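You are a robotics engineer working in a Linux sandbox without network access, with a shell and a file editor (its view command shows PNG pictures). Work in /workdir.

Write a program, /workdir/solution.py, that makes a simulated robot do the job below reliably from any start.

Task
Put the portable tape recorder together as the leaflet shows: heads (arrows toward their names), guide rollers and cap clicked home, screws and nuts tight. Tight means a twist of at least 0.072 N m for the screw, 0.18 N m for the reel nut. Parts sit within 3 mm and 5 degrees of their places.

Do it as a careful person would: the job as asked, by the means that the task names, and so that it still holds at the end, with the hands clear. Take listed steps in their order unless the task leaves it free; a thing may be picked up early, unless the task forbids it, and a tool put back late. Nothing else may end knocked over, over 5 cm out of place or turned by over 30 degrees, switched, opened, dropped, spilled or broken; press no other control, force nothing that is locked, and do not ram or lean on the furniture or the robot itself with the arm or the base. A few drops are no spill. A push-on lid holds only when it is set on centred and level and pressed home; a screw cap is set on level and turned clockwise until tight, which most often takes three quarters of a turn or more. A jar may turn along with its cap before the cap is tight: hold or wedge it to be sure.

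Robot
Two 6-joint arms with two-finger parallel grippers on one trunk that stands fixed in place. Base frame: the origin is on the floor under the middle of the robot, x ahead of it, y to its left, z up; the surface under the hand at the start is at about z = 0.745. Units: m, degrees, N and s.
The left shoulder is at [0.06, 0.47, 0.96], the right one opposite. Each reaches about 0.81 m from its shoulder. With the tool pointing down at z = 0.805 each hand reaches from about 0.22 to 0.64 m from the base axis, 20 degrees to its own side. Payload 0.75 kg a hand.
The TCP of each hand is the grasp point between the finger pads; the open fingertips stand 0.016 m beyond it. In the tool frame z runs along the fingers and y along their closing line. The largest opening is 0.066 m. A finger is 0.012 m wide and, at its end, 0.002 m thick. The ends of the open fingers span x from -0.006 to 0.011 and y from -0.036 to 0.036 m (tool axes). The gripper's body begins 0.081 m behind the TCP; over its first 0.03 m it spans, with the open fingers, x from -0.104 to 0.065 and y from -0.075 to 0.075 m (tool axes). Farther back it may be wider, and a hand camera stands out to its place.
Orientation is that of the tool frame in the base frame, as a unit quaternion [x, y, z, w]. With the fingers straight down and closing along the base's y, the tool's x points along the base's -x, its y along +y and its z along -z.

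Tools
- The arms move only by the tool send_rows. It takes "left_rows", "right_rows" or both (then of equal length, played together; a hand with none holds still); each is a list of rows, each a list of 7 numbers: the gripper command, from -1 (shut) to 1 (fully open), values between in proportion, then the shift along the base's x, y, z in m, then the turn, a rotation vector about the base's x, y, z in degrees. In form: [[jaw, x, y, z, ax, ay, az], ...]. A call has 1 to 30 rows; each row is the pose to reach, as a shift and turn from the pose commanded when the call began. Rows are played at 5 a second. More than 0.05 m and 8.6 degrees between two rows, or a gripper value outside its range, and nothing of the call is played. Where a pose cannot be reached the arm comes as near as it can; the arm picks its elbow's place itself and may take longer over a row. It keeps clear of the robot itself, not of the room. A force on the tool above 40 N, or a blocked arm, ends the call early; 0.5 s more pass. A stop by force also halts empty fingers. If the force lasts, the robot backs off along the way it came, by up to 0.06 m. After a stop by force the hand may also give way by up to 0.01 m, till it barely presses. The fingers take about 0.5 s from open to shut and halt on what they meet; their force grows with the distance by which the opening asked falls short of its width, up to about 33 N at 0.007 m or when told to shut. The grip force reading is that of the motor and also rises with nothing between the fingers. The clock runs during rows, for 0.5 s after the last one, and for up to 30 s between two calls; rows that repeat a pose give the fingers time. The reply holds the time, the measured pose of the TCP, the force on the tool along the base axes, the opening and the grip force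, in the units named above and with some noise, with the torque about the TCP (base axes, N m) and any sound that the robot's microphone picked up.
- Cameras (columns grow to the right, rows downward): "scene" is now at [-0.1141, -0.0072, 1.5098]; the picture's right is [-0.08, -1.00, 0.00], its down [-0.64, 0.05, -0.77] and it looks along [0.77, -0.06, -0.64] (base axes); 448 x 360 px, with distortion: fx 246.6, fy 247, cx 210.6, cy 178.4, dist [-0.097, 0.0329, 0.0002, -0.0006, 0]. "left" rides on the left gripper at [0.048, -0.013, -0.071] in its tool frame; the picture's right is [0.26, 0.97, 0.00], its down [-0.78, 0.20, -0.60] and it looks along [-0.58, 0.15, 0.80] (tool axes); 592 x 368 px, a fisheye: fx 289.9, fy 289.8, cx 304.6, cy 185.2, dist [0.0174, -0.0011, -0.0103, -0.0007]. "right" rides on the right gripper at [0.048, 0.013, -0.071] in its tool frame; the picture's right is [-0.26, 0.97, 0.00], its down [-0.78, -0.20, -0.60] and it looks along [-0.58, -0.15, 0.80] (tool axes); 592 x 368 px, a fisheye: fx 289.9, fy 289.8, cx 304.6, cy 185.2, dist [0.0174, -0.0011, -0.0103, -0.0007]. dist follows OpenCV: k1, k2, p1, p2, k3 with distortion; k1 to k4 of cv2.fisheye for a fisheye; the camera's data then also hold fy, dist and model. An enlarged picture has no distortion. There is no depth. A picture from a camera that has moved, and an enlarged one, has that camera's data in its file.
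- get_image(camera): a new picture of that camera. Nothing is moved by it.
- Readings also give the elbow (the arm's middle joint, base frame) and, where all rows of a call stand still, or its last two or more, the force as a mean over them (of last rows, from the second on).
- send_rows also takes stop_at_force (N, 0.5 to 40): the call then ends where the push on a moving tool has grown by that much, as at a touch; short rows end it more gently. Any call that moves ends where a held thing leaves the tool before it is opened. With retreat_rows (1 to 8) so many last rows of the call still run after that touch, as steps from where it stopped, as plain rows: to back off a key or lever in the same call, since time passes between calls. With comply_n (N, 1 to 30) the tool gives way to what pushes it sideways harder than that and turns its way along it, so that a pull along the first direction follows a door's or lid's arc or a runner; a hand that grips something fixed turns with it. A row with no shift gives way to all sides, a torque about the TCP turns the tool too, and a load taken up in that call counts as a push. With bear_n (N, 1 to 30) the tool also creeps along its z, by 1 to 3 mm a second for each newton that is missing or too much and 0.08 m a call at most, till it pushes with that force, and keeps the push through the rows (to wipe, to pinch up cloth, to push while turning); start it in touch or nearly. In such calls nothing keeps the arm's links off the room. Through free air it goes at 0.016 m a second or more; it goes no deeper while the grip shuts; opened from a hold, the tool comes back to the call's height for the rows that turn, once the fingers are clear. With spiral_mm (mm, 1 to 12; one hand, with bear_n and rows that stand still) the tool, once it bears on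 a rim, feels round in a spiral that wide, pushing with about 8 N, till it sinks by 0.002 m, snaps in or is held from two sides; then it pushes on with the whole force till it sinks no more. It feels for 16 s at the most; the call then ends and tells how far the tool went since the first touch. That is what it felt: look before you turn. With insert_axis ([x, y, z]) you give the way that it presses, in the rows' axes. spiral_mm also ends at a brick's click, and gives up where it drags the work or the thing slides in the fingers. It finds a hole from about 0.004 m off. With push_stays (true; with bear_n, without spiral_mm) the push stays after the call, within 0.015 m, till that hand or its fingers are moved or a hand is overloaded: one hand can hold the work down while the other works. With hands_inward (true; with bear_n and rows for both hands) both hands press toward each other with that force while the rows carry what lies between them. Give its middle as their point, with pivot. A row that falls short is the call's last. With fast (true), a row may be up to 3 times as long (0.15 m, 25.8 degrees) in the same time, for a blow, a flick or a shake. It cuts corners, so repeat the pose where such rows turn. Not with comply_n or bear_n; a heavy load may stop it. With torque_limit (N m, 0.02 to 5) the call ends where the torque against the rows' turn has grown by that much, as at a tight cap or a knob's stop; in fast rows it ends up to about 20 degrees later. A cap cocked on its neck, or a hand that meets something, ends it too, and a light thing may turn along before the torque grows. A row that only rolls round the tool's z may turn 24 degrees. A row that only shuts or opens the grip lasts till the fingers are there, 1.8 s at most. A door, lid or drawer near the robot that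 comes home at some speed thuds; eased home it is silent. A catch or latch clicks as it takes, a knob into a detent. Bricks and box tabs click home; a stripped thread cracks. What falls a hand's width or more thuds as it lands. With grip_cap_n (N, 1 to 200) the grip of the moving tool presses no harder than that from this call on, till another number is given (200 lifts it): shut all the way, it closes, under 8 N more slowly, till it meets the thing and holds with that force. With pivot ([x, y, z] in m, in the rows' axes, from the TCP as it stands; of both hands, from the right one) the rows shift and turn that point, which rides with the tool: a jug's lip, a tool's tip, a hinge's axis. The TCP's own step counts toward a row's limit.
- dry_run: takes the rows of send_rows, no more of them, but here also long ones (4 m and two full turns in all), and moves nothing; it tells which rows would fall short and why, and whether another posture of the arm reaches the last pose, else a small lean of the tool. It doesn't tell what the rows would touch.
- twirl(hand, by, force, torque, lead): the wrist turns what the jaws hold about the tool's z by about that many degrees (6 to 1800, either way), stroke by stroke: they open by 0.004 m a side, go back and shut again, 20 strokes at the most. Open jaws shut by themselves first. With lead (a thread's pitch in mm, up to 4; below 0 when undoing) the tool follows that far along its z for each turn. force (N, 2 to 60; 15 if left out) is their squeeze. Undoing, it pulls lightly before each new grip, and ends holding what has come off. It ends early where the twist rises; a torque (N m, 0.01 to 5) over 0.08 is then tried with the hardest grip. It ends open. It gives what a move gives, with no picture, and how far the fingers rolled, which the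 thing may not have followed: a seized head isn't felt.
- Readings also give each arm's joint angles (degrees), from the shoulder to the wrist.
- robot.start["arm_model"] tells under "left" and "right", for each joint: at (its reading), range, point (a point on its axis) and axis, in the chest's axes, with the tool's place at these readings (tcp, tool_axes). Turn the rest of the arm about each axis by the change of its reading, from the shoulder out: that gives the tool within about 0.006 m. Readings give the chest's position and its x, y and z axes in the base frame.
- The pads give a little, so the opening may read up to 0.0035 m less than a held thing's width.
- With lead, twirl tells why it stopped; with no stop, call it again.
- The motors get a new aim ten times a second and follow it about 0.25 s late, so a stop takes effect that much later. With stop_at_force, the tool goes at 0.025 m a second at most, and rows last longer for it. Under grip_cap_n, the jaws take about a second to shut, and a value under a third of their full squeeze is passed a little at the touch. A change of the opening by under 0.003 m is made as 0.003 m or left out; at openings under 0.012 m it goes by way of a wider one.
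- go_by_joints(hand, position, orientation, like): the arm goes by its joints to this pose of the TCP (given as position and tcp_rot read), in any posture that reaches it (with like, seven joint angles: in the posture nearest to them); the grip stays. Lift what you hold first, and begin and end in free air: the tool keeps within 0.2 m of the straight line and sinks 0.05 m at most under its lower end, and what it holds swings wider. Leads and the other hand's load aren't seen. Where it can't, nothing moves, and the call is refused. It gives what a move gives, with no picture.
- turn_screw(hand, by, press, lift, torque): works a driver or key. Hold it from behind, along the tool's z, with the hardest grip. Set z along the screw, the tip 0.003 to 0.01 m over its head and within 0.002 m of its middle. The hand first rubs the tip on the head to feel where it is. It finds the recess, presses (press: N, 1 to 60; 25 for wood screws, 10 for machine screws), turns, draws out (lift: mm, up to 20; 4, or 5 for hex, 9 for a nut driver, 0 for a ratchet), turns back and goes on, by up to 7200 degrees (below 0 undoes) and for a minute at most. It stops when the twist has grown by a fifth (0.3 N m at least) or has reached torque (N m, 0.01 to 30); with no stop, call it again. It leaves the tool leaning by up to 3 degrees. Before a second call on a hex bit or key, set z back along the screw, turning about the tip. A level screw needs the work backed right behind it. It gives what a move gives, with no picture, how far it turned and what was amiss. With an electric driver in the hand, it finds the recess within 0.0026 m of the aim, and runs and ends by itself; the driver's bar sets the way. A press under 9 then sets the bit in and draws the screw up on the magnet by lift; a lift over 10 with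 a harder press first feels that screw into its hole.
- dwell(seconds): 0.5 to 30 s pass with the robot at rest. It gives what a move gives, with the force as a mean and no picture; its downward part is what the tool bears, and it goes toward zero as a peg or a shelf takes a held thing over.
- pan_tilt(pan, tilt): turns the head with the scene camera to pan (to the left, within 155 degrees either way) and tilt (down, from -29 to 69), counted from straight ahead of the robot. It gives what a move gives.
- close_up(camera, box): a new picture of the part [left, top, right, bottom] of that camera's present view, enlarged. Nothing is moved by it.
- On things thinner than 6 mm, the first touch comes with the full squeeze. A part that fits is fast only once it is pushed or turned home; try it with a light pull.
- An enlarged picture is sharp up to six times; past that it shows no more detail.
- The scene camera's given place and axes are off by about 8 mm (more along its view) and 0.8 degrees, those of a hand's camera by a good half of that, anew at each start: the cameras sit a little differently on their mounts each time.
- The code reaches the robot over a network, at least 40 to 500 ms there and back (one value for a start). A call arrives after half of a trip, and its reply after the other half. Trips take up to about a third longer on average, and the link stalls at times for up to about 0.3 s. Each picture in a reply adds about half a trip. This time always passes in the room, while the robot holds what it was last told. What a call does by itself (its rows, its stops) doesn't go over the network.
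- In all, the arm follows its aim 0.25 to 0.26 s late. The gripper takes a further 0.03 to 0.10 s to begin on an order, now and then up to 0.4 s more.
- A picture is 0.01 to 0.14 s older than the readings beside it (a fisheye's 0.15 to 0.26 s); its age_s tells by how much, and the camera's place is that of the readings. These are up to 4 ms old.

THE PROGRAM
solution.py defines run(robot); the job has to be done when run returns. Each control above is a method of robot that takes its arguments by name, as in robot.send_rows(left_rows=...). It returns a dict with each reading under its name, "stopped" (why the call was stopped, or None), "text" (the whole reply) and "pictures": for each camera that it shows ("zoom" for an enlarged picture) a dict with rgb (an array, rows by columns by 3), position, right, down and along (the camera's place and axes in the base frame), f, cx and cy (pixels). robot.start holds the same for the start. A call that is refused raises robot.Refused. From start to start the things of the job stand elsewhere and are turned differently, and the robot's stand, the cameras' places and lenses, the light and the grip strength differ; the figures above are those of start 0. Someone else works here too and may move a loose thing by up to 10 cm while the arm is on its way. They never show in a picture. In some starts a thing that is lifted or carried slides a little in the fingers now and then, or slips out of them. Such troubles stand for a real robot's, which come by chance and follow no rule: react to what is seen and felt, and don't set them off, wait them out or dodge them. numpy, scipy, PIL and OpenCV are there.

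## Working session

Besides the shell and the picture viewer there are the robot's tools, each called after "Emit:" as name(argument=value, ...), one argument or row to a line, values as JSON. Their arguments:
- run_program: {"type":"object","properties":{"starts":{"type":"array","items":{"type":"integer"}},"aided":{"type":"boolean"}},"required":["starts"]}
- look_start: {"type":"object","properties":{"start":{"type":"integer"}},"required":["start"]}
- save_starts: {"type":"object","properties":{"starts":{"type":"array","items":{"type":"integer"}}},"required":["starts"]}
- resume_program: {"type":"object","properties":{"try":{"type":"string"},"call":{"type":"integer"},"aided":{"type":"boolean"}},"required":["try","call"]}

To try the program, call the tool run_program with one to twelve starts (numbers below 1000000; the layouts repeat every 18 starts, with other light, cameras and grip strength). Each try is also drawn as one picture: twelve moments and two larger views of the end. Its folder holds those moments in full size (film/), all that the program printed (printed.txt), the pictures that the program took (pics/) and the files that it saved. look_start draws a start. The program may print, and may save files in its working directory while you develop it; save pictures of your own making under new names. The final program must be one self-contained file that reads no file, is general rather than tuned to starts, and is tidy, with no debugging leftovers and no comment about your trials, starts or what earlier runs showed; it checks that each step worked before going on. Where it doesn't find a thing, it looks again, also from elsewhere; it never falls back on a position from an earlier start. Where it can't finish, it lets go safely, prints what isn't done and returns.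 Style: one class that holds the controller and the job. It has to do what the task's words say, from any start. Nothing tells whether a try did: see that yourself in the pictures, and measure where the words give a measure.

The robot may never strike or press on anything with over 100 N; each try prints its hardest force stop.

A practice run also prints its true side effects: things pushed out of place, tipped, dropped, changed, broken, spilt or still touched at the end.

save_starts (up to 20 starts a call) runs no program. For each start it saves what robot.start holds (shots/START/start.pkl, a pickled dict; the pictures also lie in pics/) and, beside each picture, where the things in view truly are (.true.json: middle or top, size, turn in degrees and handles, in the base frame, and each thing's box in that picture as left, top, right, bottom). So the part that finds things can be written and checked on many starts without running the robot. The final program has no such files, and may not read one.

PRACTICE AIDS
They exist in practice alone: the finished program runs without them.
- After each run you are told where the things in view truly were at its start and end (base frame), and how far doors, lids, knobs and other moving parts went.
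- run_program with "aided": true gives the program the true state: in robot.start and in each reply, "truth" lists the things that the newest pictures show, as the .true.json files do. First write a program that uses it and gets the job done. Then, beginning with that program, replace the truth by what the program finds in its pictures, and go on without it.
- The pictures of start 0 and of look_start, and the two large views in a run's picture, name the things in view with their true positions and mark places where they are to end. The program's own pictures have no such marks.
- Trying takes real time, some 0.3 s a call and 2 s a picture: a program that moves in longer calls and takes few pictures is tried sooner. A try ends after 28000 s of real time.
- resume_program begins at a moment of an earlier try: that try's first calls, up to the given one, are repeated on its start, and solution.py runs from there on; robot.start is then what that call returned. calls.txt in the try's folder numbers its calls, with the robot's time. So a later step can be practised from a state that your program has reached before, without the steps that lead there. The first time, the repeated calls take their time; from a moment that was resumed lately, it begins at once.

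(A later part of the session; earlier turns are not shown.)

Emit:
run_program(
  starts=[201,203,206,209,211,213,202,208,212,204,205,215],
  aided=true,
)

```text
start 201: the program ran to its end; ended at 765 s after 451 calls; force stops 0; side effects: rec screw1 is still touched; picture: runs/033_start201/film.png
truly, at the start (base frame, m): portable tape recorder middle [0.54, -0.064, 0.798], turned -81.0 degrees; head cover middle [0.352, -0.135, 0.762], turned -88.0 degrees; reel table middle [0.298, 0.276, 0.752], turned 22.0 degrees; empty reel middle [0.569, 0.286, 0.75], turned -170.0 degrees; reel table middle [0.438, -0.37, 0.752], turned 110.0 degrees; empty reel middle [0.573, -0.343, 0.75], turned -79.0 degrees; capstan sleeve middle [0.319, -0.297, 0.755], turned 143.0 degrees; pinch roller middle [0.452, -0.298, 0.753], turned 30.0 degrees; erase head middle [0.446, 0.317, 0.754], turned -68.0 degrees; record head middle [0.381, 0.134, 0.754], turned 155.0 degrees; playback head middle [0.274, 0.196, 0.754], turned 132.0 degrees; screw middle [0.344, 0.12, 0.748], turned -67.0 degrees; screw middle [0.311, -0.373, 0.749], turned -17.0 degrees; guide roller middle [0.343, 0.2, 0.754], turned -24.0 degrees; guide roller middle [0.351, -0.38, 0.754], turned 100.0 degrees; roller cap middle [0.402, 0.357, 0.751], turned -77.0 degrees
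truly, at the end (base frame, m): portable tape recorder middle [0.54, -0.064, 0.798], turned -81.0 degrees; head cover middle [0.484, -0.055, 0.832], turned -82.0 degrees; reel table middle [0.298, 0.276, 0.752], turned 22.0 degrees; empty reel middle [0.569, 0.286, 0.75], turned -170.0 degrees; reel table middle [0.438, -0.37, 0.752], turned 110.0 degrees; empty reel middle [0.573, -0.343, 0.75], turned -79.0 degrees; capstan sleeve middle [0.319, -0.297, 0.755], turned 143.0 degrees; pinch roller middle [0.452, -0.298, 0.753], turned 30.0 degrees; erase head middle [0.446, 0.317, 0.754], turned -68.0 degrees; record head middle [0.381, 0.134, 0.754], turned 155.0 degrees; playback head middle [0.274, 0.196, 0.754], turned 132.0 degrees; screw middle [0.474, 0.009, 0.843], turned 55.0 degrees; screw middle [0.493, -0.118, 0.847], turned 176.0 degrees; guide roller middle [0.343, 0.2, 0.754], turned -24.0 degrees; guide roller middle [0.351, -0.38, 0.754], turned 100.0 degrees; roller cap middle [0.402, 0.357, 0.751], turned -77.0 degrees

start 203: the program ran to its end; ended at 763 s after 523 calls; force stops 0; side effects: rec cover is still touched; rec screw0 is still touched; picture: runs/033_start203/film.png
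truly, at the start (base frame, m): portable tape recorder middle [0.514, 0.05, 0.798], turned -90.0 degrees; head cover middle [0.36, -0.007, 0.762], turned -89.0 degrees; reel table middle [0.393, 0.314, 0.752], turned 175.0 degrees; empty reel middle [0.681, 0.363, 0.75], turned -66.0 degrees; reel table middle [0.356, -0.251, 0.752], turned 171.0 degrees; empty reel middle [0.549, -0.207, 0.75], turned 145.0 degrees; capstan sleeve middle [0.342, -0.138, 0.755], turned 36.0 degrees; pinch roller middle [0.43, -0.186, 0.753], turned 171.0 degrees; erase head middle [0.328, 0.106, 0.754], turned -154.0 degrees; record head middle [0.515, 0.281, 0.754], turned 165.0 degrees; playback head middle [0.427, 0.46, 0.754], turned -93.0 degrees; screw middle [0.351, -0.105, 0.748], turned -116.0 degrees; screw middle [0.298, 0.059, 0.748], turned -85.0 degrees; guide roller middle [0.493, 0.45, 0.754], turned 150.0 degrees; guide roller middle [0.263, -0.29, 0.754], turned -76.0 degrees; roller cap middle [0.245, -0.04, 0.751], turned 43.0 degrees
truly, at the end (base frame, m): portable tape recorder middle [0.514, 0.05, 0.798], turned -90.0 degrees; head cover middle [0.46, 0.068, 0.832], turned -91.0 degrees; reel table middle [0.393, 0.314, 0.752], turned 175.0 degrees; empty reel middle [0.681, 0.363, 0.75], turned -66.0 degrees; reel table middle [0.356, -0.251, 0.752], turned 171.0 degrees; empty reel middle [0.549, -0.207, 0.75], turned 145.0 degrees; capstan sleeve middle [0.342, -0.138, 0.755], turned 36.0 degrees; pinch roller middle [0.43, -0.186, 0.753], turned 171.0 degrees; erase head middle [0.328, 0.106, 0.754], turned -154.0 degrees; record head middle [0.515, 0.281, 0.754], turned 165.0 degrees; playback head middle [0.427, 0.46, 0.754], turned -93.0 degrees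; screw middle [0.46, 0.004, 0.846], turned 130.0 degrees; screw middle [0.46, 0.132, 0.843], turned -41.0 degrees; guide roller middle [0.493, 0.45, 0.754], turned 150.0 degrees; guide roller middle [0.263, -0.29, 0.754], turned -76.0 degrees; roller cap middle [0.245, -0.04, 0.751], turned 43.0 degrees

start 206: the program ran to its end; ended at 761 s after 363 calls; force stops 0; side effects: none; picture: runs/033_start206/film.png
truly, at the start (base frame, m): portable tape recorder middle [0.535, 0.024, 0.798], turned -90.0 degrees; head cover middle [0.374, -0.049, 0.762], turned 95.0 degrees; reel table middle [0.419, 0.364, 0.752], turned -29.0 degrees; empty reel middle [0.595, 0.319, 0.75], turned -119.0 degrees; reel table middle [0.309, -0.233, 0.752], turned 98.0 degrees; empty reel middle [0.521, -0.258, 0.75], turned -10.0 degrees; capstan sleeve middle [0.368, 0.088, 0.755], turned -91.0 degrees; pinch roller middle [0.413, -0.346, 0.753], turned 96.0 degrees; erase head middle [0.353, 0.297, 0.754], turned -145.0 degrees; record head middle [0.339, 0.246, 0.754], turned 97.0 degrees; playback head middle [0.391, 0.158, 0.754], turned 3.0 degrees; screw middle [0.296, 0.315, 0.748], turned -173.0 degrees; screw middle [0.339, -0.153, 0.749], turned 113.0 degrees; guide roller middle [0.462, 0.288, 0.754], turned -158.0 degrees; guide roller middle [0.33, -0.35, 0.754], turned 56.0 degrees; roller cap middle [0.459, 0.225, 0.751], turned 152.0 degrees
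truly, at the end (base frame, m): portable tape recorder middle [0.535, 0.024, 0.798], turned -90.0 degrees; head cover middle [0.48, 0.041, 0.832], turned -90.0 degrees; reel table middle [0.419, 0.364, 0.752], turned -29.0 degrees; empty reel middle [0.595, 0.319, 0.75], turned -119.0 degrees; reel table middle [0.309, -0.233, 0.752], turned 98.0 degrees; empty reel middle [0.521, -0.258, 0.75], turned -10.0 degrees; capstan sleeve middle [0.368, 0.088, 0.755], turned -91.0 degrees; pinch roller middle [0.413, -0.346, 0.753], turned 96.0 degrees; erase head middle [0.353, 0.297, 0.754], turned -145.0 degrees; record head middle [0.339, 0.246, 0.754], turned 97.0 degrees; playback head middle [0.391, 0.158, 0.754], turned 3.0 degrees; screw middle [0.48, 0.106, 0.843], turned -180.0 degrees; screw middle [0.48, -0.022, 0.846], turned -116.0 degrees; guide roller middle [0.462, 0.288, 0.754], turned -158.0 degrees; guide roller middle [0.33, -0.35, 0.754], turned 56.0 degrees; roller cap middle [0.459, 0.225, 0.751], turned 152.0 degrees

start 209: the program ran to its end; ended at 772 s after 460 calls; force stops 0; side effects: rec cover is still touched; rec screw0 is still touched; picture: runs/033_start209/film.png
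truly, at the start (base frame, m): portable tape recorder middle [0.509, -0.003, 0.798], turned -91.0 degrees; head cover middle [0.351, 0.021, 0.762], turned 84.0 degrees; reel table middle [0.36, 0.316, 0.752], turned 108.0 degrees; empty reel middle [0.549, 0.36, 0.75], turned -158.0 degrees; reel table middle [0.467, -0.268, 0.752], turned -67.0 degrees; empty reel middle [0.605, -0.271, 0.75], turned 118.0 degrees; capstan sleeve middle [0.397, -0.339, 0.755], turned 17.0 degrees; pinch roller middle [0.351, -0.318, 0.753], turned -131.0 degrees; erase head middle [0.354, 0.149, 0.754], turned 20.0 degrees; record head middle [0.283, 0.301, 0.754], turned -11.0 degrees; playback head middle [0.565, 0.217, 0.754], turned 67.0 degrees; screw middle [0.424, 0.264, 0.749], turned -148.0 degrees; screw middle [0.43, 0.394, 0.748], turned 168.0 degrees; guide roller middle [0.507, 0.24, 0.754], turned -156.0 degrees; guide roller middle [0.39, -0.239, 0.754], turned -140.0 degrees; roller cap middle [0.487, 0.195, 0.751], turned -91.0 degrees
truly, at the end (base frame, m): portable tape recorder middle [0.509, -0.003, 0.798], turned -91.0 degrees; head cover middle [0.455, 0.017, 0.832], turned -91.0 degrees; reel table middle [0.36, 0.316, 0.752], turned 108.0 degrees; empty reel middle [0.549, 0.36, 0.75], turned -158.0 degrees; reel table middle [0.467, -0.268, 0.752], turned -67.0 degrees; empty reel middle [0.605, -0.271, 0.75], turned 118.0 degrees; capstan sleeve middle [0.397, -0.339, 0.755], turned 17.0 degrees; pinch roller middle [0.351, -0.318, 0.753], turned -131.0 degrees; erase head middle [0.354, 0.149, 0.754], turned 20.0 degrees; record head middle [0.283, 0.301, 0.754], turned -11.0 degrees; playback head middle [0.565, 0.217, 0.754], turned 67.0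 degrees; screw middle [0.456, 0.08, 0.843], turned 86.0 degrees; screw middle [0.454, -0.048, 0.848], turned 150.0 degrees; guide roller middle [0.507, 0.24, 0.754], turned -156.0 degrees; guide roller middle [0.39, -0.239, 0.754], turned -140.0 degrees; roller cap middle [0.487, 0.195, 0.751], turned -91.0 degrees

start 211: the program ran to its end; ended at 764 s after 386 calls; force stops 0; side effects: none; picture: runs/033_start211/film.png
truly, at the start (base frame, m): portable tape recorder middle [0.52, 0.019, 0.798], turned -93.0 degrees; head cover middle [0.36, -0.083, 0.762], turned -96.0 degrees; reel table middle [0.391, 0.345, 0.752], turned -135.0 degrees; empty reel middle [0.534, 0.311, 0.75], turned 44.0 degrees; reel table middle [0.365, -0.292, 0.752], turned 42.0 degrees; empty reel middle [0.519, -0.236, 0.75], turned 98.0 degrees; capstan sleeve middle [0.297, -0.189, 0.755], turned 177.0 degrees; pinch roller middle [0.226, -0.352, 0.753], turned -175.0 degrees; erase head middle [0.303, 0.171, 0.754], turned -168.0 degrees; record head middle [0.3, 0.012, 0.754], turned 172.0 degrees; playback head middle [0.418, 0.216, 0.754], turned 2.0 degrees; screw middle [0.363, 0.022, 0.748], turned -111.0 degrees; screw middle [0.399, -0.185, 0.748], turned -108.0 degrees; guide roller middle [0.254, 0.288, 0.754], turned -131.0 degrees; guide roller middle [0.293, -0.321, 0.754], turned 38.0 degrees; roller cap middle [0.297, 0.065, 0.751], turned -54.0 degrees
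truly, at the end (base frame, m): portable tape recorder middle [0.52, 0.019, 0.798], turned -93.0 degrees; head cover middle [0.467, 0.039, 0.832], turned -93.0 degrees; reel table middle [0.391, 0.345, 0.752], turned -135.0 degrees; empty reel middle [0.534, 0.311, 0.75], turned 44.0 degrees; reel table middle [0.365, -0.292, 0.752], turned 42.0 degrees; empty reel middle [0.519, -0.236, 0.75], turned 98.0 degrees; capstan sleeve middle [0.297, -0.189, 0.755], turned 177.0 degrees; pinch roller middle [0.226, -0.352, 0.753], turned -175.0 degrees; erase head middle [0.303, 0.171, 0.754], turned -168.0 degrees; record head middle [0.3, 0.012, 0.754], turned 172.0 degrees; playback head middle [0.418, 0.216, 0.754], turned 2.0 degrees; screw middle [0.47, 0.103, 0.843], turned 8.0 degrees; screw middle [0.464, -0.025, 0.848], turned -56.0 degrees; guide roller middle [0.254, 0.288, 0.754], turned -131.0 degrees; guide roller middle [0.293, -0.321, 0.754], turned 38.0 degrees; roller cap middle [0.297, 0.065, 0.751], turned -54.0 degrees

start 213: the program ran to its end; ended at 762 s after 434 calls; force stops 0; side effects: rec screw1 is still touched; picture: runs/033_start213/film.png
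truly, at the start (base frame, m): portable tape recorder middle [0.529, 0.069, 0.798], turned -91.0 degrees; head cover middle [0.354, 0.112, 0.762], turned 102.0 degrees; reel table middle [0.288, 0.439, 0.752], turned -109.0 degrees; empty reel middle [0.589, 0.384, 0.75], turned -79.0 degrees; reel table middle [0.409, -0.218, 0.752], turned 178.0 degrees; empty reel middle [0.606, -0.199, 0.75], turned -11.0 degrees; capstan sleeve middle [0.249, -0.102, 0.755], turned -26.0 degrees; pinch roller middle [0.476, -0.165, 0.753], turned 30.0 degrees; erase head middle [0.37, 0.359, 0.754], turned 20.0 degrees; record head middle [0.476, 0.274, 0.754], turned -158.0 degrees; playback head middle [0.262, 0.137, 0.758], turned 168.0 degrees; screw middle [0.364, -0.059, 0.749], turned -4.0 degrees; screw middle [0.355, -0.143, 0.748], turned 174.0 degrees; guide roller middle [0.297, 0.341, 0.754], turned 38.0 degrees; guide roller middle [0.285, -0.268, 0.754], turned -50.0 degrees; roller cap middle [0.479, -0.116, 0.751], turned 57.0 degrees
truly, at the end (base frame, m): portable tape recorder middle [0.528, 0.069, 0.798], turned -91.0 degrees; head cover middle [0.473, 0.088, 0.832], turned -91.0 degrees; reel table middle [0.288, 0.439, 0.752], turned -109.0 degrees; empty reel middle [0.589, 0.384, 0.75], turned -79.0 degrees; reel table middle [0.409, -0.218, 0.752], turned 178.0 degrees; empty reel middle [0.606, -0.199, 0.75], turned -11.0 degrees; capstan sleeve middle [0.249, -0.102, 0.755], turned -26.0 degrees; pinch roller middle [0.476, -0.165, 0.753], turned 30.0 degrees; erase head middle [0.37, 0.359, 0.754], turned 20.0 degrees; record head middle [0.476, 0.274, 0.754], turned -158.0 degrees; playback head middle [0.262, 0.137, 0.758], turned 168.0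 degrees; screw middle [0.475, 0.152, 0.843], turned 41.0 degrees; screw middle [0.473, 0.024, 0.843], turned 169.0 degrees; guide roller middle [0.297, 0.341, 0.754], turned 38.0 degrees; guide roller middle [0.285, -0.268, 0.754], turned -50.0 degrees; reel nut middle [0.453, 0.345, 0.752], turned 26.0 degrees

start 202: the program ran to its end; ended at 761 s after 522 calls; force stops 0; side effects: rec screw0 is still touched; picture: runs/033_start202/film.png
truly, at the start (base frame, m): portable tape recorder middle [0.644, -0.066, 0.798], turned 75.0 degrees; head cover middle [0.453, -0.207, 0.762], turned -88.0 degrees; reel table middle [0.562, 0.247, 0.752], turned 114.0 degrees; empty reel middle [0.717, 0.219, 0.75], turned 85.0 degrees; reel table middle [0.549, -0.4, 0.752], turned 109.0 degrees; empty reel middle [0.697, -0.355, 0.75], turned 35.0 degrees; capstan sleeve middle [0.376, -0.42, 0.755], turned 152.0 degrees; pinch roller middle [0.453, -0.323, 0.753], turned 15.0 degrees; erase head middle [0.458, 0.038, 0.754], turned 47.0 degrees; record head middle [0.351, -0.063, 0.754], turned 45.0 degrees; playback head middle [0.482, 0.222, 0.754], turned 88.0 degrees; screw middle [0.418, 0.252, 0.748], turned 167.0 degrees; screw middle [0.42, -0.411, 0.748], turned -108.0 degrees; guide roller middle [0.583, 0.325, 0.754], turned 110.0 degrees; guide roller middle [0.572, -0.308, 0.754], turned 85.0 degrees; roller cap middle [0.456, -0.098, 0.751], turned -36.0 degrees
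truly, at the end (base frame, m): portable tape recorder middle [0.536, -0.051, 0.798], turned 80.0 degrees; head cover middle [0.584, -0.077, 0.832], turned 79.0 degrees; reel table middle [0.562, 0.247, 0.752], turned 114.0 degrees; empty reel middle [0.717, 0.219, 0.75], turned 85.0 degrees; reel table middle [0.549, -0.4, 0.752], turned 109.0 degrees; empty reel middle [0.697, -0.355, 0.75], turned 35.0 degrees; capstan sleeve middle [0.376, -0.42, 0.755], turned 152.0 degrees; pinch roller middle [0.453, -0.323, 0.753], turned 15.0 degrees; erase head middle [0.451, 0.15, 0.754], turned 26.0 degrees; record head middle [0.351, -0.063, 0.754], turned 45.0 degrees; playback head middle [0.482, 0.222, 0.754], turned 88.0 degrees; screw middle [0.573, -0.14, 0.858], turned -107.0 degrees; screw middle [0.42, -0.411, 0.748], turned -108.0 degrees; guide roller middle [0.583, 0.325, 0.754], turned 110.0 degrees; guide roller middle [0.572, -0.308, 0.754], turned 85.0 degrees; reel nut middle [0.386, 0.192, 0.752], turned -130.0 degrees

start 208: the program ran to its end; ended at 761 s after 523 calls; force stops 0; side effects: none; picture: runs/033_start208/film.png
truly, at the start (base frame, m): portable tape recorder middle [0.665, 0.1, 0.798], turned -94.0 degrees; head cover middle [0.494, 0.085, 0.762], turned -95.0 degrees; reel table middle [0.433, 0.452, 0.752], turned 173.0 degrees; empty reel middle [0.666, 0.346, 0.75], turned -172.0 degrees; reel table middle [0.406, -0.169, 0.752], turned 11.0 degrees; empty reel middle [0.602, -0.146, 0.75], turned -81.0 degrees; capstan sleeve middle [0.667, -0.24, 0.755], turned -87.0 degrees; pinch roller middle [0.469, -0.036, 0.753], turned 30.0 degrees; erase head middle [0.345, 0.035, 0.754], turned -72.0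 degrees; record head middle [0.445, 0.287, 0.754], turned -139.0 degrees; playback head middle [0.346, 0.363, 0.754], turned 81.0 degrees; screw middle [0.39, 0.4, 0.749], turned 157.0 degrees; screw middle [0.499, 0.354, 0.748], turned -88.0 degrees; guide roller middle [0.451, 0.362, 0.754], turned -114.0 degrees; guide roller middle [0.483, -0.21, 0.754], turned 155.0 degrees; roller cap middle [0.644, 0.471, 0.751], turned 159.0 degrees
truly, at the end (base frame, m): portable tape recorder middle [0.57, 0.084, 0.798], turned -92.0 degrees; head cover middle [0.516, 0.105, 0.832], turned -92.0 degrees; reel table middle [0.433, 0.452, 0.752], turned 173.0 degrees; empty reel middle [0.666, 0.346, 0.75], turned -172.0 degrees; reel table middle [0.406, -0.169, 0.752], turned 11.0 degrees; empty reel middle [0.591, -0.173, 0.75], turned -90.0 degrees; pinch roller middle [0.457, -0.117, 0.753], turned 85.0 degrees; erase head middle [0.345, 0.035, 0.754], turned -72.0 degrees; record head middle [0.445, 0.287, 0.754], turned -139.0 degrees; playback head middle [0.346, 0.363, 0.754], turned 81.0 degrees; screw middle [0.514, 0.04, 0.848], turned -150.0 degrees; screw middle [0.519, 0.168, 0.846], turned -178.0 degrees; guide roller middle [0.451, 0.362, 0.754], turned -114.0 degrees; guide roller middle [0.483, -0.21, 0.754], turned 155.0 degrees; roller cap middle [0.644, 0.471, 0.751], turned 159.0 degrees; reel nut middle [0.361, -0.043, 0.758], turned -89.0 degrees

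start 212: the program ran to its end; ended at 761 s after 467 calls; force stops 0; side effects: none; picture: runs/033_start212/film.png
truly, at the start (base frame, m): portable tape recorder middle [0.58, 0.069, 0.798], turned -93.0 degrees; head cover middle [0.422, 0.006, 0.762], turned -88.0 degrees; reel table middle [0.35, 0.343, 0.752], turned 0.0 degrees; empty reel middle [0.645, 0.419, 0.75], turned -89.0 degrees; reel table middle [0.536, -0.231, 0.752], turned 159.0 degrees; empty reel middle [0.687, -0.254, 0.75], turned -49.0 degrees; capstan sleeve middle [0.312, -0.251, 0.755], turned 118.0 degrees; pinch roller middle [0.461, -0.266, 0.753], turned 125.0 degrees; erase head middle [0.313, 0.175, 0.759], turned 177.0 degrees; record head middle [0.503, 0.315, 0.754], turned -163.0 degrees; playback head middle [0.465, 0.401, 0.754], turned -57.0 degrees; screw middle [0.409, 0.16, 0.748], turned -162.0 degrees; screw middle [0.504, 0.399, 0.748], turned 173.0 degrees; guide roller middle [0.416, 0.116, 0.754], turned 152.0 degrees; guide roller middle [0.403, -0.199, 0.754], turned 58.0 degrees; roller cap middle [0.386, 0.264, 0.751], turned 111.0 degrees
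truly, at the end (base frame, m): portable tape recorder middle [0.58, 0.069, 0.798], turned -93.0 degrees; head cover middle [0.527, 0.09, 0.832], turned -94.0 degrees; reel table middle [0.35, 0.343, 0.752], turned 0.0 degrees; empty reel middle [0.645, 0.419, 0.75], turned -89.0 degrees; reel table middle [0.536, -0.231, 0.752], turned 159.0 degrees; empty reel middle [0.687, -0.254, 0.75], turned -49.0 degrees; capstan sleeve middle [0.312, -0.251, 0.755], turned 118.0 degrees; pinch roller middle [0.461, -0.266, 0.753], turned 125.0 degrees; erase head middle [0.313, 0.175, 0.759], turned 177.0 degrees; record head middle [0.503, 0.315, 0.754], turned -163.0 degrees; playback head middle [0.465, 0.401, 0.754], turned -57.0 degrees; screw middle [0.523, 0.026, 0.845], turned -90.0 degrees; guide roller middle [0.416, 0.116, 0.754], turned 152.0 degrees; guide roller middle [0.403, -0.199, 0.754], turned 58.0 degrees; roller cap middle [0.386, 0.264, 0.751], turned 111.0 degrees; reel nut middle [0.47, 0.261, 0.752], turned 44.0 degrees

start 204: the program ran to its end; ended at 760 s after 456 calls; force stops 0; side effects: rec cover is still touched; picture: runs/033_start204/film.png
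truly, at the start (base frame, m): portable tape recorder middle [0.59, -0.037, 0.798], turned -92.0 degrees; head cover middle [0.394, -0.112, 0.762], turned -94.0 degrees; reel table middle [0.476, 0.232, 0.752], turned 15.0 degrees; empty reel middle [0.639, 0.263, 0.75], turned -51.0 degrees; reel table middle [0.408, -0.303, 0.752], turned -143.0 degrees; empty reel middle [0.6, -0.301, 0.75], turned 16.0 degrees; capstan sleeve middle [0.298, 0.041, 0.755], turned -81.0 degrees; pinch roller middle [0.433, 0.066, 0.753], turned 6.0 degrees; erase head middle [0.449, 0.012, 0.754], turned 16.0 degrees; record head middle [0.407, 0.255, 0.754], turned -123.0 degrees; playback head middle [0.396, 0.201, 0.754], turned 162.0 degrees; screw middle [0.298, -0.003, 0.748], turned 159.0 degrees; screw middle [0.305, 0.08, 0.748], turned 131.0 degrees; guide roller middle [0.438, 0.115, 0.754], turned -75.0 degrees; guide roller middle [0.455, -0.381, 0.754], turned -174.0 degrees; roller cap middle [0.347, 0.374, 0.751], turned -36.0 degrees
truly, at the end (base frame, m): portable tape recorder middle [0.59, -0.037, 0.798], turned -92.0 degrees; head cover middle [0.537, -0.018, 0.832], turned -93.0 degrees; reel table middle [0.476, 0.232, 0.752], turned 15.0 degrees; empty reel middle [0.639, 0.263, 0.75], turned -51.0 degrees; reel table middle [0.408, -0.303, 0.752], turned -143.0 degrees; empty reel middle [0.6, -0.301, 0.75], turned 16.0 degrees; capstan sleeve middle [0.298, 0.041, 0.755], turned -81.0 degrees; pinch roller middle [0.433, 0.066, 0.753], turned 6.0 degrees; erase head middle [0.449, 0.012, 0.754], turned 16.0 degrees; record head middle [0.407, 0.255, 0.754], turned -123.0 degrees; playback head middle [0.396, 0.201, 0.754], turned 162.0 degrees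; screw middle [0.534, -0.081, 0.844], turned 13.0 degrees; screw middle [0.538, 0.047, 0.843], turned -158.0 degrees; guide roller middle [0.438, 0.115, 0.754], turned -75.0 degrees; guide roller middle [0.455, -0.381, 0.754], turned -174.0 degrees; roller cap middle [0.347, 0.374, 0.751], turned -36.0 degrees

start 205: the program ran to its end; ended at 765 s after 463 calls; force stops 0; side effects: rec screw1 is still touched; picture: runs/033_start205/film.png
truly, at the start (base frame, m): portable tape recorder middle [0.514, -0.05, 0.798], turned -90.0 degrees; head cover middle [0.363, -0.054, 0.762], turned -87.0 degrees; reel table middle [0.38, 0.183, 0.752], turned 110.0 degrees; empty reel middle [0.624, 0.303, 0.75], turned -164.0 degrees; reel table middle [0.447, -0.308, 0.752], turned 89.0 degrees; empty reel middle [0.585, -0.317, 0.75], turned -129.0 degrees; capstan sleeve middle [0.355, -0.357, 0.755], turned -145.0 degrees; pinch roller middle [0.368, -0.224, 0.753], turned -21.0 degrees; erase head middle [0.347, -0.161, 0.754], turned -3.0 degrees; record head middle [0.417, 0.35, 0.754], turned 0.0 degrees; playback head middle [0.292, 0.228, 0.754], turned -155.0 degrees; screw middle [0.42, -0.255, 0.748], turned -96.0 degrees; screw middle [0.458, 0.19, 0.749], turned -34.0 degrees; guide roller middle [0.336, 0.321, 0.754], turned -125.0 degrees; guide roller middle [0.316, -0.391, 0.754], turned -166.0 degrees; roller cap middle [0.36, 0.066, 0.751], turned -105.0 degrees
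truly, at the end (base frame, m): portable tape recorder middle [0.515, -0.05, 0.798], turned -90.0 degrees; head cover middle [0.461, -0.033, 0.832], turned -90.0 degrees; reel table middle [0.38, 0.183, 0.752], turned 110.0 degrees; empty reel middle [0.624, 0.303, 0.75], turned -164.0 degrees; reel table middle [0.447, -0.308, 0.752], turned 89.0 degrees; empty reel middle [0.585, -0.317, 0.75], turned -129.0 degrees; capstan sleeve middle [0.355, -0.357, 0.755], turned -145.0 degrees; pinch roller middle [0.368, -0.224, 0.753], turned -21.0 degrees; erase head middle [0.347, -0.161, 0.754], turned -3.0 degrees; record head middle [0.417, 0.35, 0.754], turned 0.0 degrees; playback head middle [0.292, 0.228, 0.754], turned -155.0 degrees; screw middle [0.46, 0.032, 0.843], turned 157.0 degrees; screw middle [0.46, -0.096, 0.846], turned -62.0 degrees; guide roller middle [0.336, 0.321, 0.754], turned -125.0 degrees; guide roller middle [0.316, -0.391, 0.754], turned -166.0 degrees; roller cap middle [0.36, 0.066, 0.751], turned -105.0 degrees

start 215: the program ran to its end; ended at 761 s after 648 calls; force stops 0; side effects: rec screw0 is still touched; picture: runs/033_start215/film.png
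truly, at the start (base frame, m): portable tape recorder middle [0.531, -0.011, 0.798], turned -93.0 degrees; head cover middle [0.365, -0.098, 0.762], turned -88.0 degrees; reel table middle [0.414, 0.296, 0.752], turned -62.0 degrees; empty reel middle [0.621, 0.308, 0.75], turned -87.0 degrees; reel table middle [0.385, -0.295, 0.752], turned -80.0 degrees; empty reel middle [0.524, -0.269, 0.75], turned -77.0 degrees; capstan sleeve middle [0.632, -0.327, 0.755], turned -126.0 degrees; pinch roller middle [0.358, -0.22, 0.753], turned 119.0 degrees; erase head middle [0.481, 0.221, 0.754], turned -166.0 degrees; record head middle [0.579, 0.188, 0.754], turned 58.0 degrees; playback head middle [0.289, 0.263, 0.754], turned 96.0 degrees; screw middle [0.382, 0.122, 0.749], turned -152.0 degrees; screw middle [0.364, 0.174, 0.748], turned -164.0 degrees; guide roller middle [0.372, 0.071, 0.754], turned 53.0 degrees; guide roller middle [0.632, -0.243, 0.754], turned -69.0 degrees; roller cap middle [0.244, 0.145, 0.751], turned 145.0 degrees
truly, at the end (base frame, m): portable tape recorder middle [0.531, -0.011, 0.798], turned -93.0 degrees; head cover middle [0.478, 0.01, 0.832], turned -92.0 degrees; reel table middle [0.414, 0.296, 0.752], turned -62.0 degrees; empty reel middle [0.621, 0.308, 0.75], turned -87.0 degrees; reel table middle [0.385, -0.295, 0.752], turned -80.0 degrees; empty reel middle [0.524, -0.269, 0.75], turned -77.0 degrees; capstan sleeve middle [0.632, -0.327, 0.755], turned -126.0 degrees; pinch roller middle [0.358, -0.22, 0.753], turned 119.0 degrees; erase head middle [0.481, 0.221, 0.754], turned -166.0 degrees; record head middle [0.579, 0.188, 0.754], turned 58.0 degrees; playback head middle [0.289, 0.263, 0.754], turned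 96.0 degrees; screw middle [0.477, -0.055, 0.856], turned -176.0 degrees; screw middle [0.481, 0.074, 0.848], turned 73.0 degrees; guide roller middle [0.372, 0.071, 0.754], turned 53.0 degrees; guide roller middle [0.632, -0.243, 0.754], turned -69.0 degrees; roller cap middle [0.244, 0.145, 0.751], turned 145.0 degrees
screw: the screw is not between the fingers
screw: the screw does not go onto its place
```

```bash
cd /workdir; for d in runs/033_*; do echo "--- $d"; grep -E "=====|EASE|MISHAP|CRASH|END|TAKE|STROKE" $d/log.txt | sed -E 's/ +/ /g; s/ cost [0-9.]+ rise [0-9.]+//; s/ end \[.*tilts/ tilts/; s/ cpu.*//; s/ rest 5 clear 15//; s/===== //' | tr '\n' ';' | cut -c1-1100; echo; done
```

```text
--- runs/033_start201
 89 head cover 3 insert; 89 head cover 3 insert; 115 TAKE head cover right lean 25 last True tilts 25 25; 170 head cover 3 finish; 170 screw 4 insert; 170 TAKE screw left lean -50 last True tilts 31 50; 257 EASE False 11.73; 277 EASE True 4.52; 281 screw 5 insert; 281 TAKE screw right lean -60 last True tilts 21 60; 336 EASE True 6.23; 342 screw 4 finish; 342 STROKE left -110 cost 2.57 tilt 35.03; 705 screw 5 finish; 705 STROKE right -240 cost 1.54 tilt 0.09; 765 END 2 done; mishaps 0;

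--- runs/033_start202
 79 head cover 3 insert; 79 TAKE roller cap right lean 0 last True tilts 0 0; 146 TAKE erase head left lean 105 last True tilts 15 15; 187 TAKE head cover right lean 10 last True tilts 10 10; 351 head cover 3 insert; 395 TAKE head cover right lean 30 last True tilts 30 30; 479 head cover 3 finish; 479 screw 4 insert; 479 TAKE screw left lean 75 last False tilts 6 6; 519 TAKE screw right lean -50 last True tilts 31 50; 588 EASE False 15.01; 607 EASE False 13.81; 633 EASE False 17.14; 670 EASE False 13.98; 714 EASE False 19.1; 760 EASE False 16.02; 760 END 1 done; mishaps 0;

--- runs/033_start203
 76 head cover 3 insert; 76 head cover 3 insert; 101 TAKE head cover left lean 5 last True tilts 5 5; 171 head cover 3 finish; 171 screw 4 insert; 171 TAKE screw left lean -60 last True tilts 21 60; 223 EASE True 6.03; 227 screw 5 insert; 227 TAKE screw right lean 70 last False tilts 11 11; 274 TAKE screw left lean -50 last True tilts 31 50; 332 EASE False 13.85; 358 EASE False 17.08; 398 EASE False 13.72; 431 EASE False 16.22; 461 EASE True 5.31; 465 screw 4 finish; 465 STROKE left -240 cost 0.98 tilt 5.06; 676 screw 5 finish; 676 STROKE left -100 cost 2.28 tilt 30.01; 763 END 2 done; mishaps 0;

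--- runs/033_start204
 78 head cover 3 insert; 78 head cover 3 insert; 104 TAKE head cover right lean -45 last True tilts 45 45; 172 head cover 3 finish; 172 screw 4 insert; 172 TAKE screw right lean -60 last True tilts 21 60; 222 EASE True 6.0; 226 screw 5 insert; 226 TAKE screw right lean -60 last True tilts 21 60; 284 EASE True 6.27; 288 screw 4 finish; 288 STROKE left -100 cost 2.83 tilt 40.09; 576 screw 5 finish; 576 STROKE right -100 cost 2.34 tilt 30.01; 760 END 2 done; mishaps 0;

--- runs/033_start205
 81 head cover 3 insert; 81 head cover 3 insert; 104 TAKE head cover right lean 10 last True tilts 10 10; 162 head cover 3 finish; 162 screw 4 insert; 162 TAKE screw right lean -55 last True tilts 26 55; 235 EASE False 13.45; 265 EASE False 11.55; 297 EASE True 5.76; 301 screw 5 insert; 301 TAKE screw left lean -60 last True tilts 21 60; 348 EASE False 10.7; 377 EASE True 6.41; 381 screw 4 finish; 381 STROKE left -120 cost 1.93 tilt 30.05; 665 screw 5 finish; 665 STROKE right -240 cost 1.03 tilt 0.03; 765 END 2 done; mishaps 0;

--- runs/033_start206
 93 head cover 3 insert; 93 head cover 3 insert; 125 TAKE head cover right lean -5 last False tilts 5 5; 179 TAKE head cover left lean 20 last True tilts 20 20; 263 head cover 3 finish; 263 screw 4 insert; 263 TAKE screw left lean -50 last True tilts 31 50; 319 EASE True 6.29; 325 screw 5 insert; 325 TAKE screw right lean -50 last True tilts 31 50; 378 EASE True 6.46; 383 screw 4 finish; 383 STROKE left -240 cost 1.28 tilt 0.01; 666 screw 5 finish; 666 STROKE right -110 cost 2.31 tilt 34.98; 761 END 2 done; mishaps 0;

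--- runs/033_start208
 76 head cover 3 insert; 76 TAKE pinch roller right lean 15 last True tilts 15 15; 136 TAKE reel nut left lean -5 last True tilts 5 5; 149 TAKE reel nut left lean 140 last True tilts 40 50; 187 TAKE head cover left lean 15 last True tilts 15 15; 263 TAKE empty reel right lean 10 last True tilts 10 10; 371 head cover 3 insert; 412 TAKE head cover left lean 20 last True tilts 20 20; 469 head cover 3 finish; 469 screw 4 insert; 469 TAKE screw left lean -60 last True tilts 21 60; 520 EASE False 16.13; 541 EASE True 4.52; 545 screw 5 insert; 545 TAKE screw left lean 75 last False tilts 6 6; 575 TAKE screw right lean -50 last True tilts 31 50; 620 EASE False 13.31; 633 EASE False 17.19; 661 EASE True 5.79; 665 screw 4 finish; 665 STROKE left -240 cost 1.02 tilt 0.07; 761 END 1 done; mishaps 0;

--- runs/033_start209
 94 head cover 3 insert; 94 head cover 3 insert; 133 TAKE head cover left lean -10 last True tilts 10 10; 216 head cover 3 finish; 216 screw 4 insert; 216 TAKE screw left lean -50 last True tilts 31 50; 278 EASE False 16.56; 313 EASE False 13.51; 348 EASE False 14.85; 380 EASE True 6.23; 385 screw 5 insert; 385 TAKE screw left lean -50 last True tilts 31 50; 451 EASE False 8.93; 483 EASE False 18.11; 521 EASE False 15.54; 562 EASE True 7.37; 567 screw 4 finish; 567 STROKE left -240 cost 1.15 tilt 0.08; 772 END 1 done; mishaps 0;

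--- runs/033_start211
 100 head cover 3 insert; 100 head cover 3 insert; 123 TAKE head cover left lean 20 last True tilts 20 20; 233 head cover 3 finish; 233 screw 4 insert; 233 TAKE screw left lean -60 last True tilts 21 60; 296 EASE True 4.87; 302 screw 5 insert; 302 TAKE screw right lean 85 last False tilts 4 4; 352 TAKE screw right lean -50 last True tilts 31 50; 426 EASE False 17.05; 459 EASE True 5.32; 465 screw 4 finish; 465 STROKE left -240 cost 1.01 tilt 0.1; 758 screw 5 finish; 758 STROKE right -120 cost 2.08 tilt 29.9; 764 END 2 done; mishaps 0;

--- runs/033_start212
 77 head cover 3 insert; 77 head cover 3 insert; 110 TAKE head cover left lean 30 last True tilts 30 30; 170 head cover 3 finish; 170 screw 4 insert; 170 TAKE screw left lean -50 last True tilts 31 50; 229 EASE False 14.57; 272 EASE True 6.48; 276 screw 5 insert; 276 TAKE screw left lean 90 last False tilts 9 9; 316 TAKE screw right lean -55 last True tilts 26 55; 377 EASE True 5.94; 381 screw 4 finish; 381 STROKE left -140 cost 1.61 tilt 19.96; 637 screw 5 finish; 637 STROKE left -100 cost 2.84 tilt 39.94; 761 END 2 done; mishaps 0;

--- runs/033_start213
 77 head cover 3 insert; 77 head cover 3 insert; 114 TAKE head cover left lean -10 last True tilts 10 10; 186 head cover 3 finish; 186 screw 4 insert; 186 TAKE screw left lean -60 last True tilts 21 60; 231 EASE True 5.37; 235 screw 5 insert; 235 TAKE screw right lean 85 last False tilts 4 4; 268 TAKE screw left lean -55 last True tilts 26 55; 321 EASE False 13.62; 336 EASE True 5.43; 340 screw 4 finish; 340 STROKE left -240 cost 0.99 tilt 5.04; 550 screw 5 finish; 550 STROKE left -110 cost 2.14 tilt 30.03; 762 END 2 done; mishaps 0;

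--- runs/033_start215
 82 head cover 3 insert; 82 head cover 3 insert; 112 TAKE head cover left lean 30 last True tilts 30 30; 171 head cover 3 finish; 171 screw 4 insert; 171 TAKE screw left lean -50 last True tilts 31 50; 179 TAKE screw left lean 80 last False tilts 1 1; 201 MISHAP screw: the screw is not between the fingers; 208 screw 4 insert; 208 TAKE screw left lean -85 last False tilts 4 4; 236 TAKE screw left lean 70 last False tilts 11 11; 265 TAKE screw left lean -50 last True tilts 31 50; 325 EASE False 18.43; 340 EASE False 17.86; 372 EASE True 6.45; 377 screw 5 insert; 377 TAKE screw left lean -85 last False tilts 4 4; 414 TAKE screw right lean -50 last True tilts 31 50; 464 EASE False 17.2; 478 EASE False 17.2; 501 EASE False 17.26; 524 EASE False 17.16; 538 EASE False 17.09; 556 EASE False 16.87; 556 MISHAP screw: the screw does not go onto its place; 581 screw 5 insert; 581 TAKE screw left lean -50 last True tilts 31 50; 673 EASE False 14.76; 700 EASE False 14.35; 727 EASE False 14.77; 760 END 1 done; mishaps 2;
```

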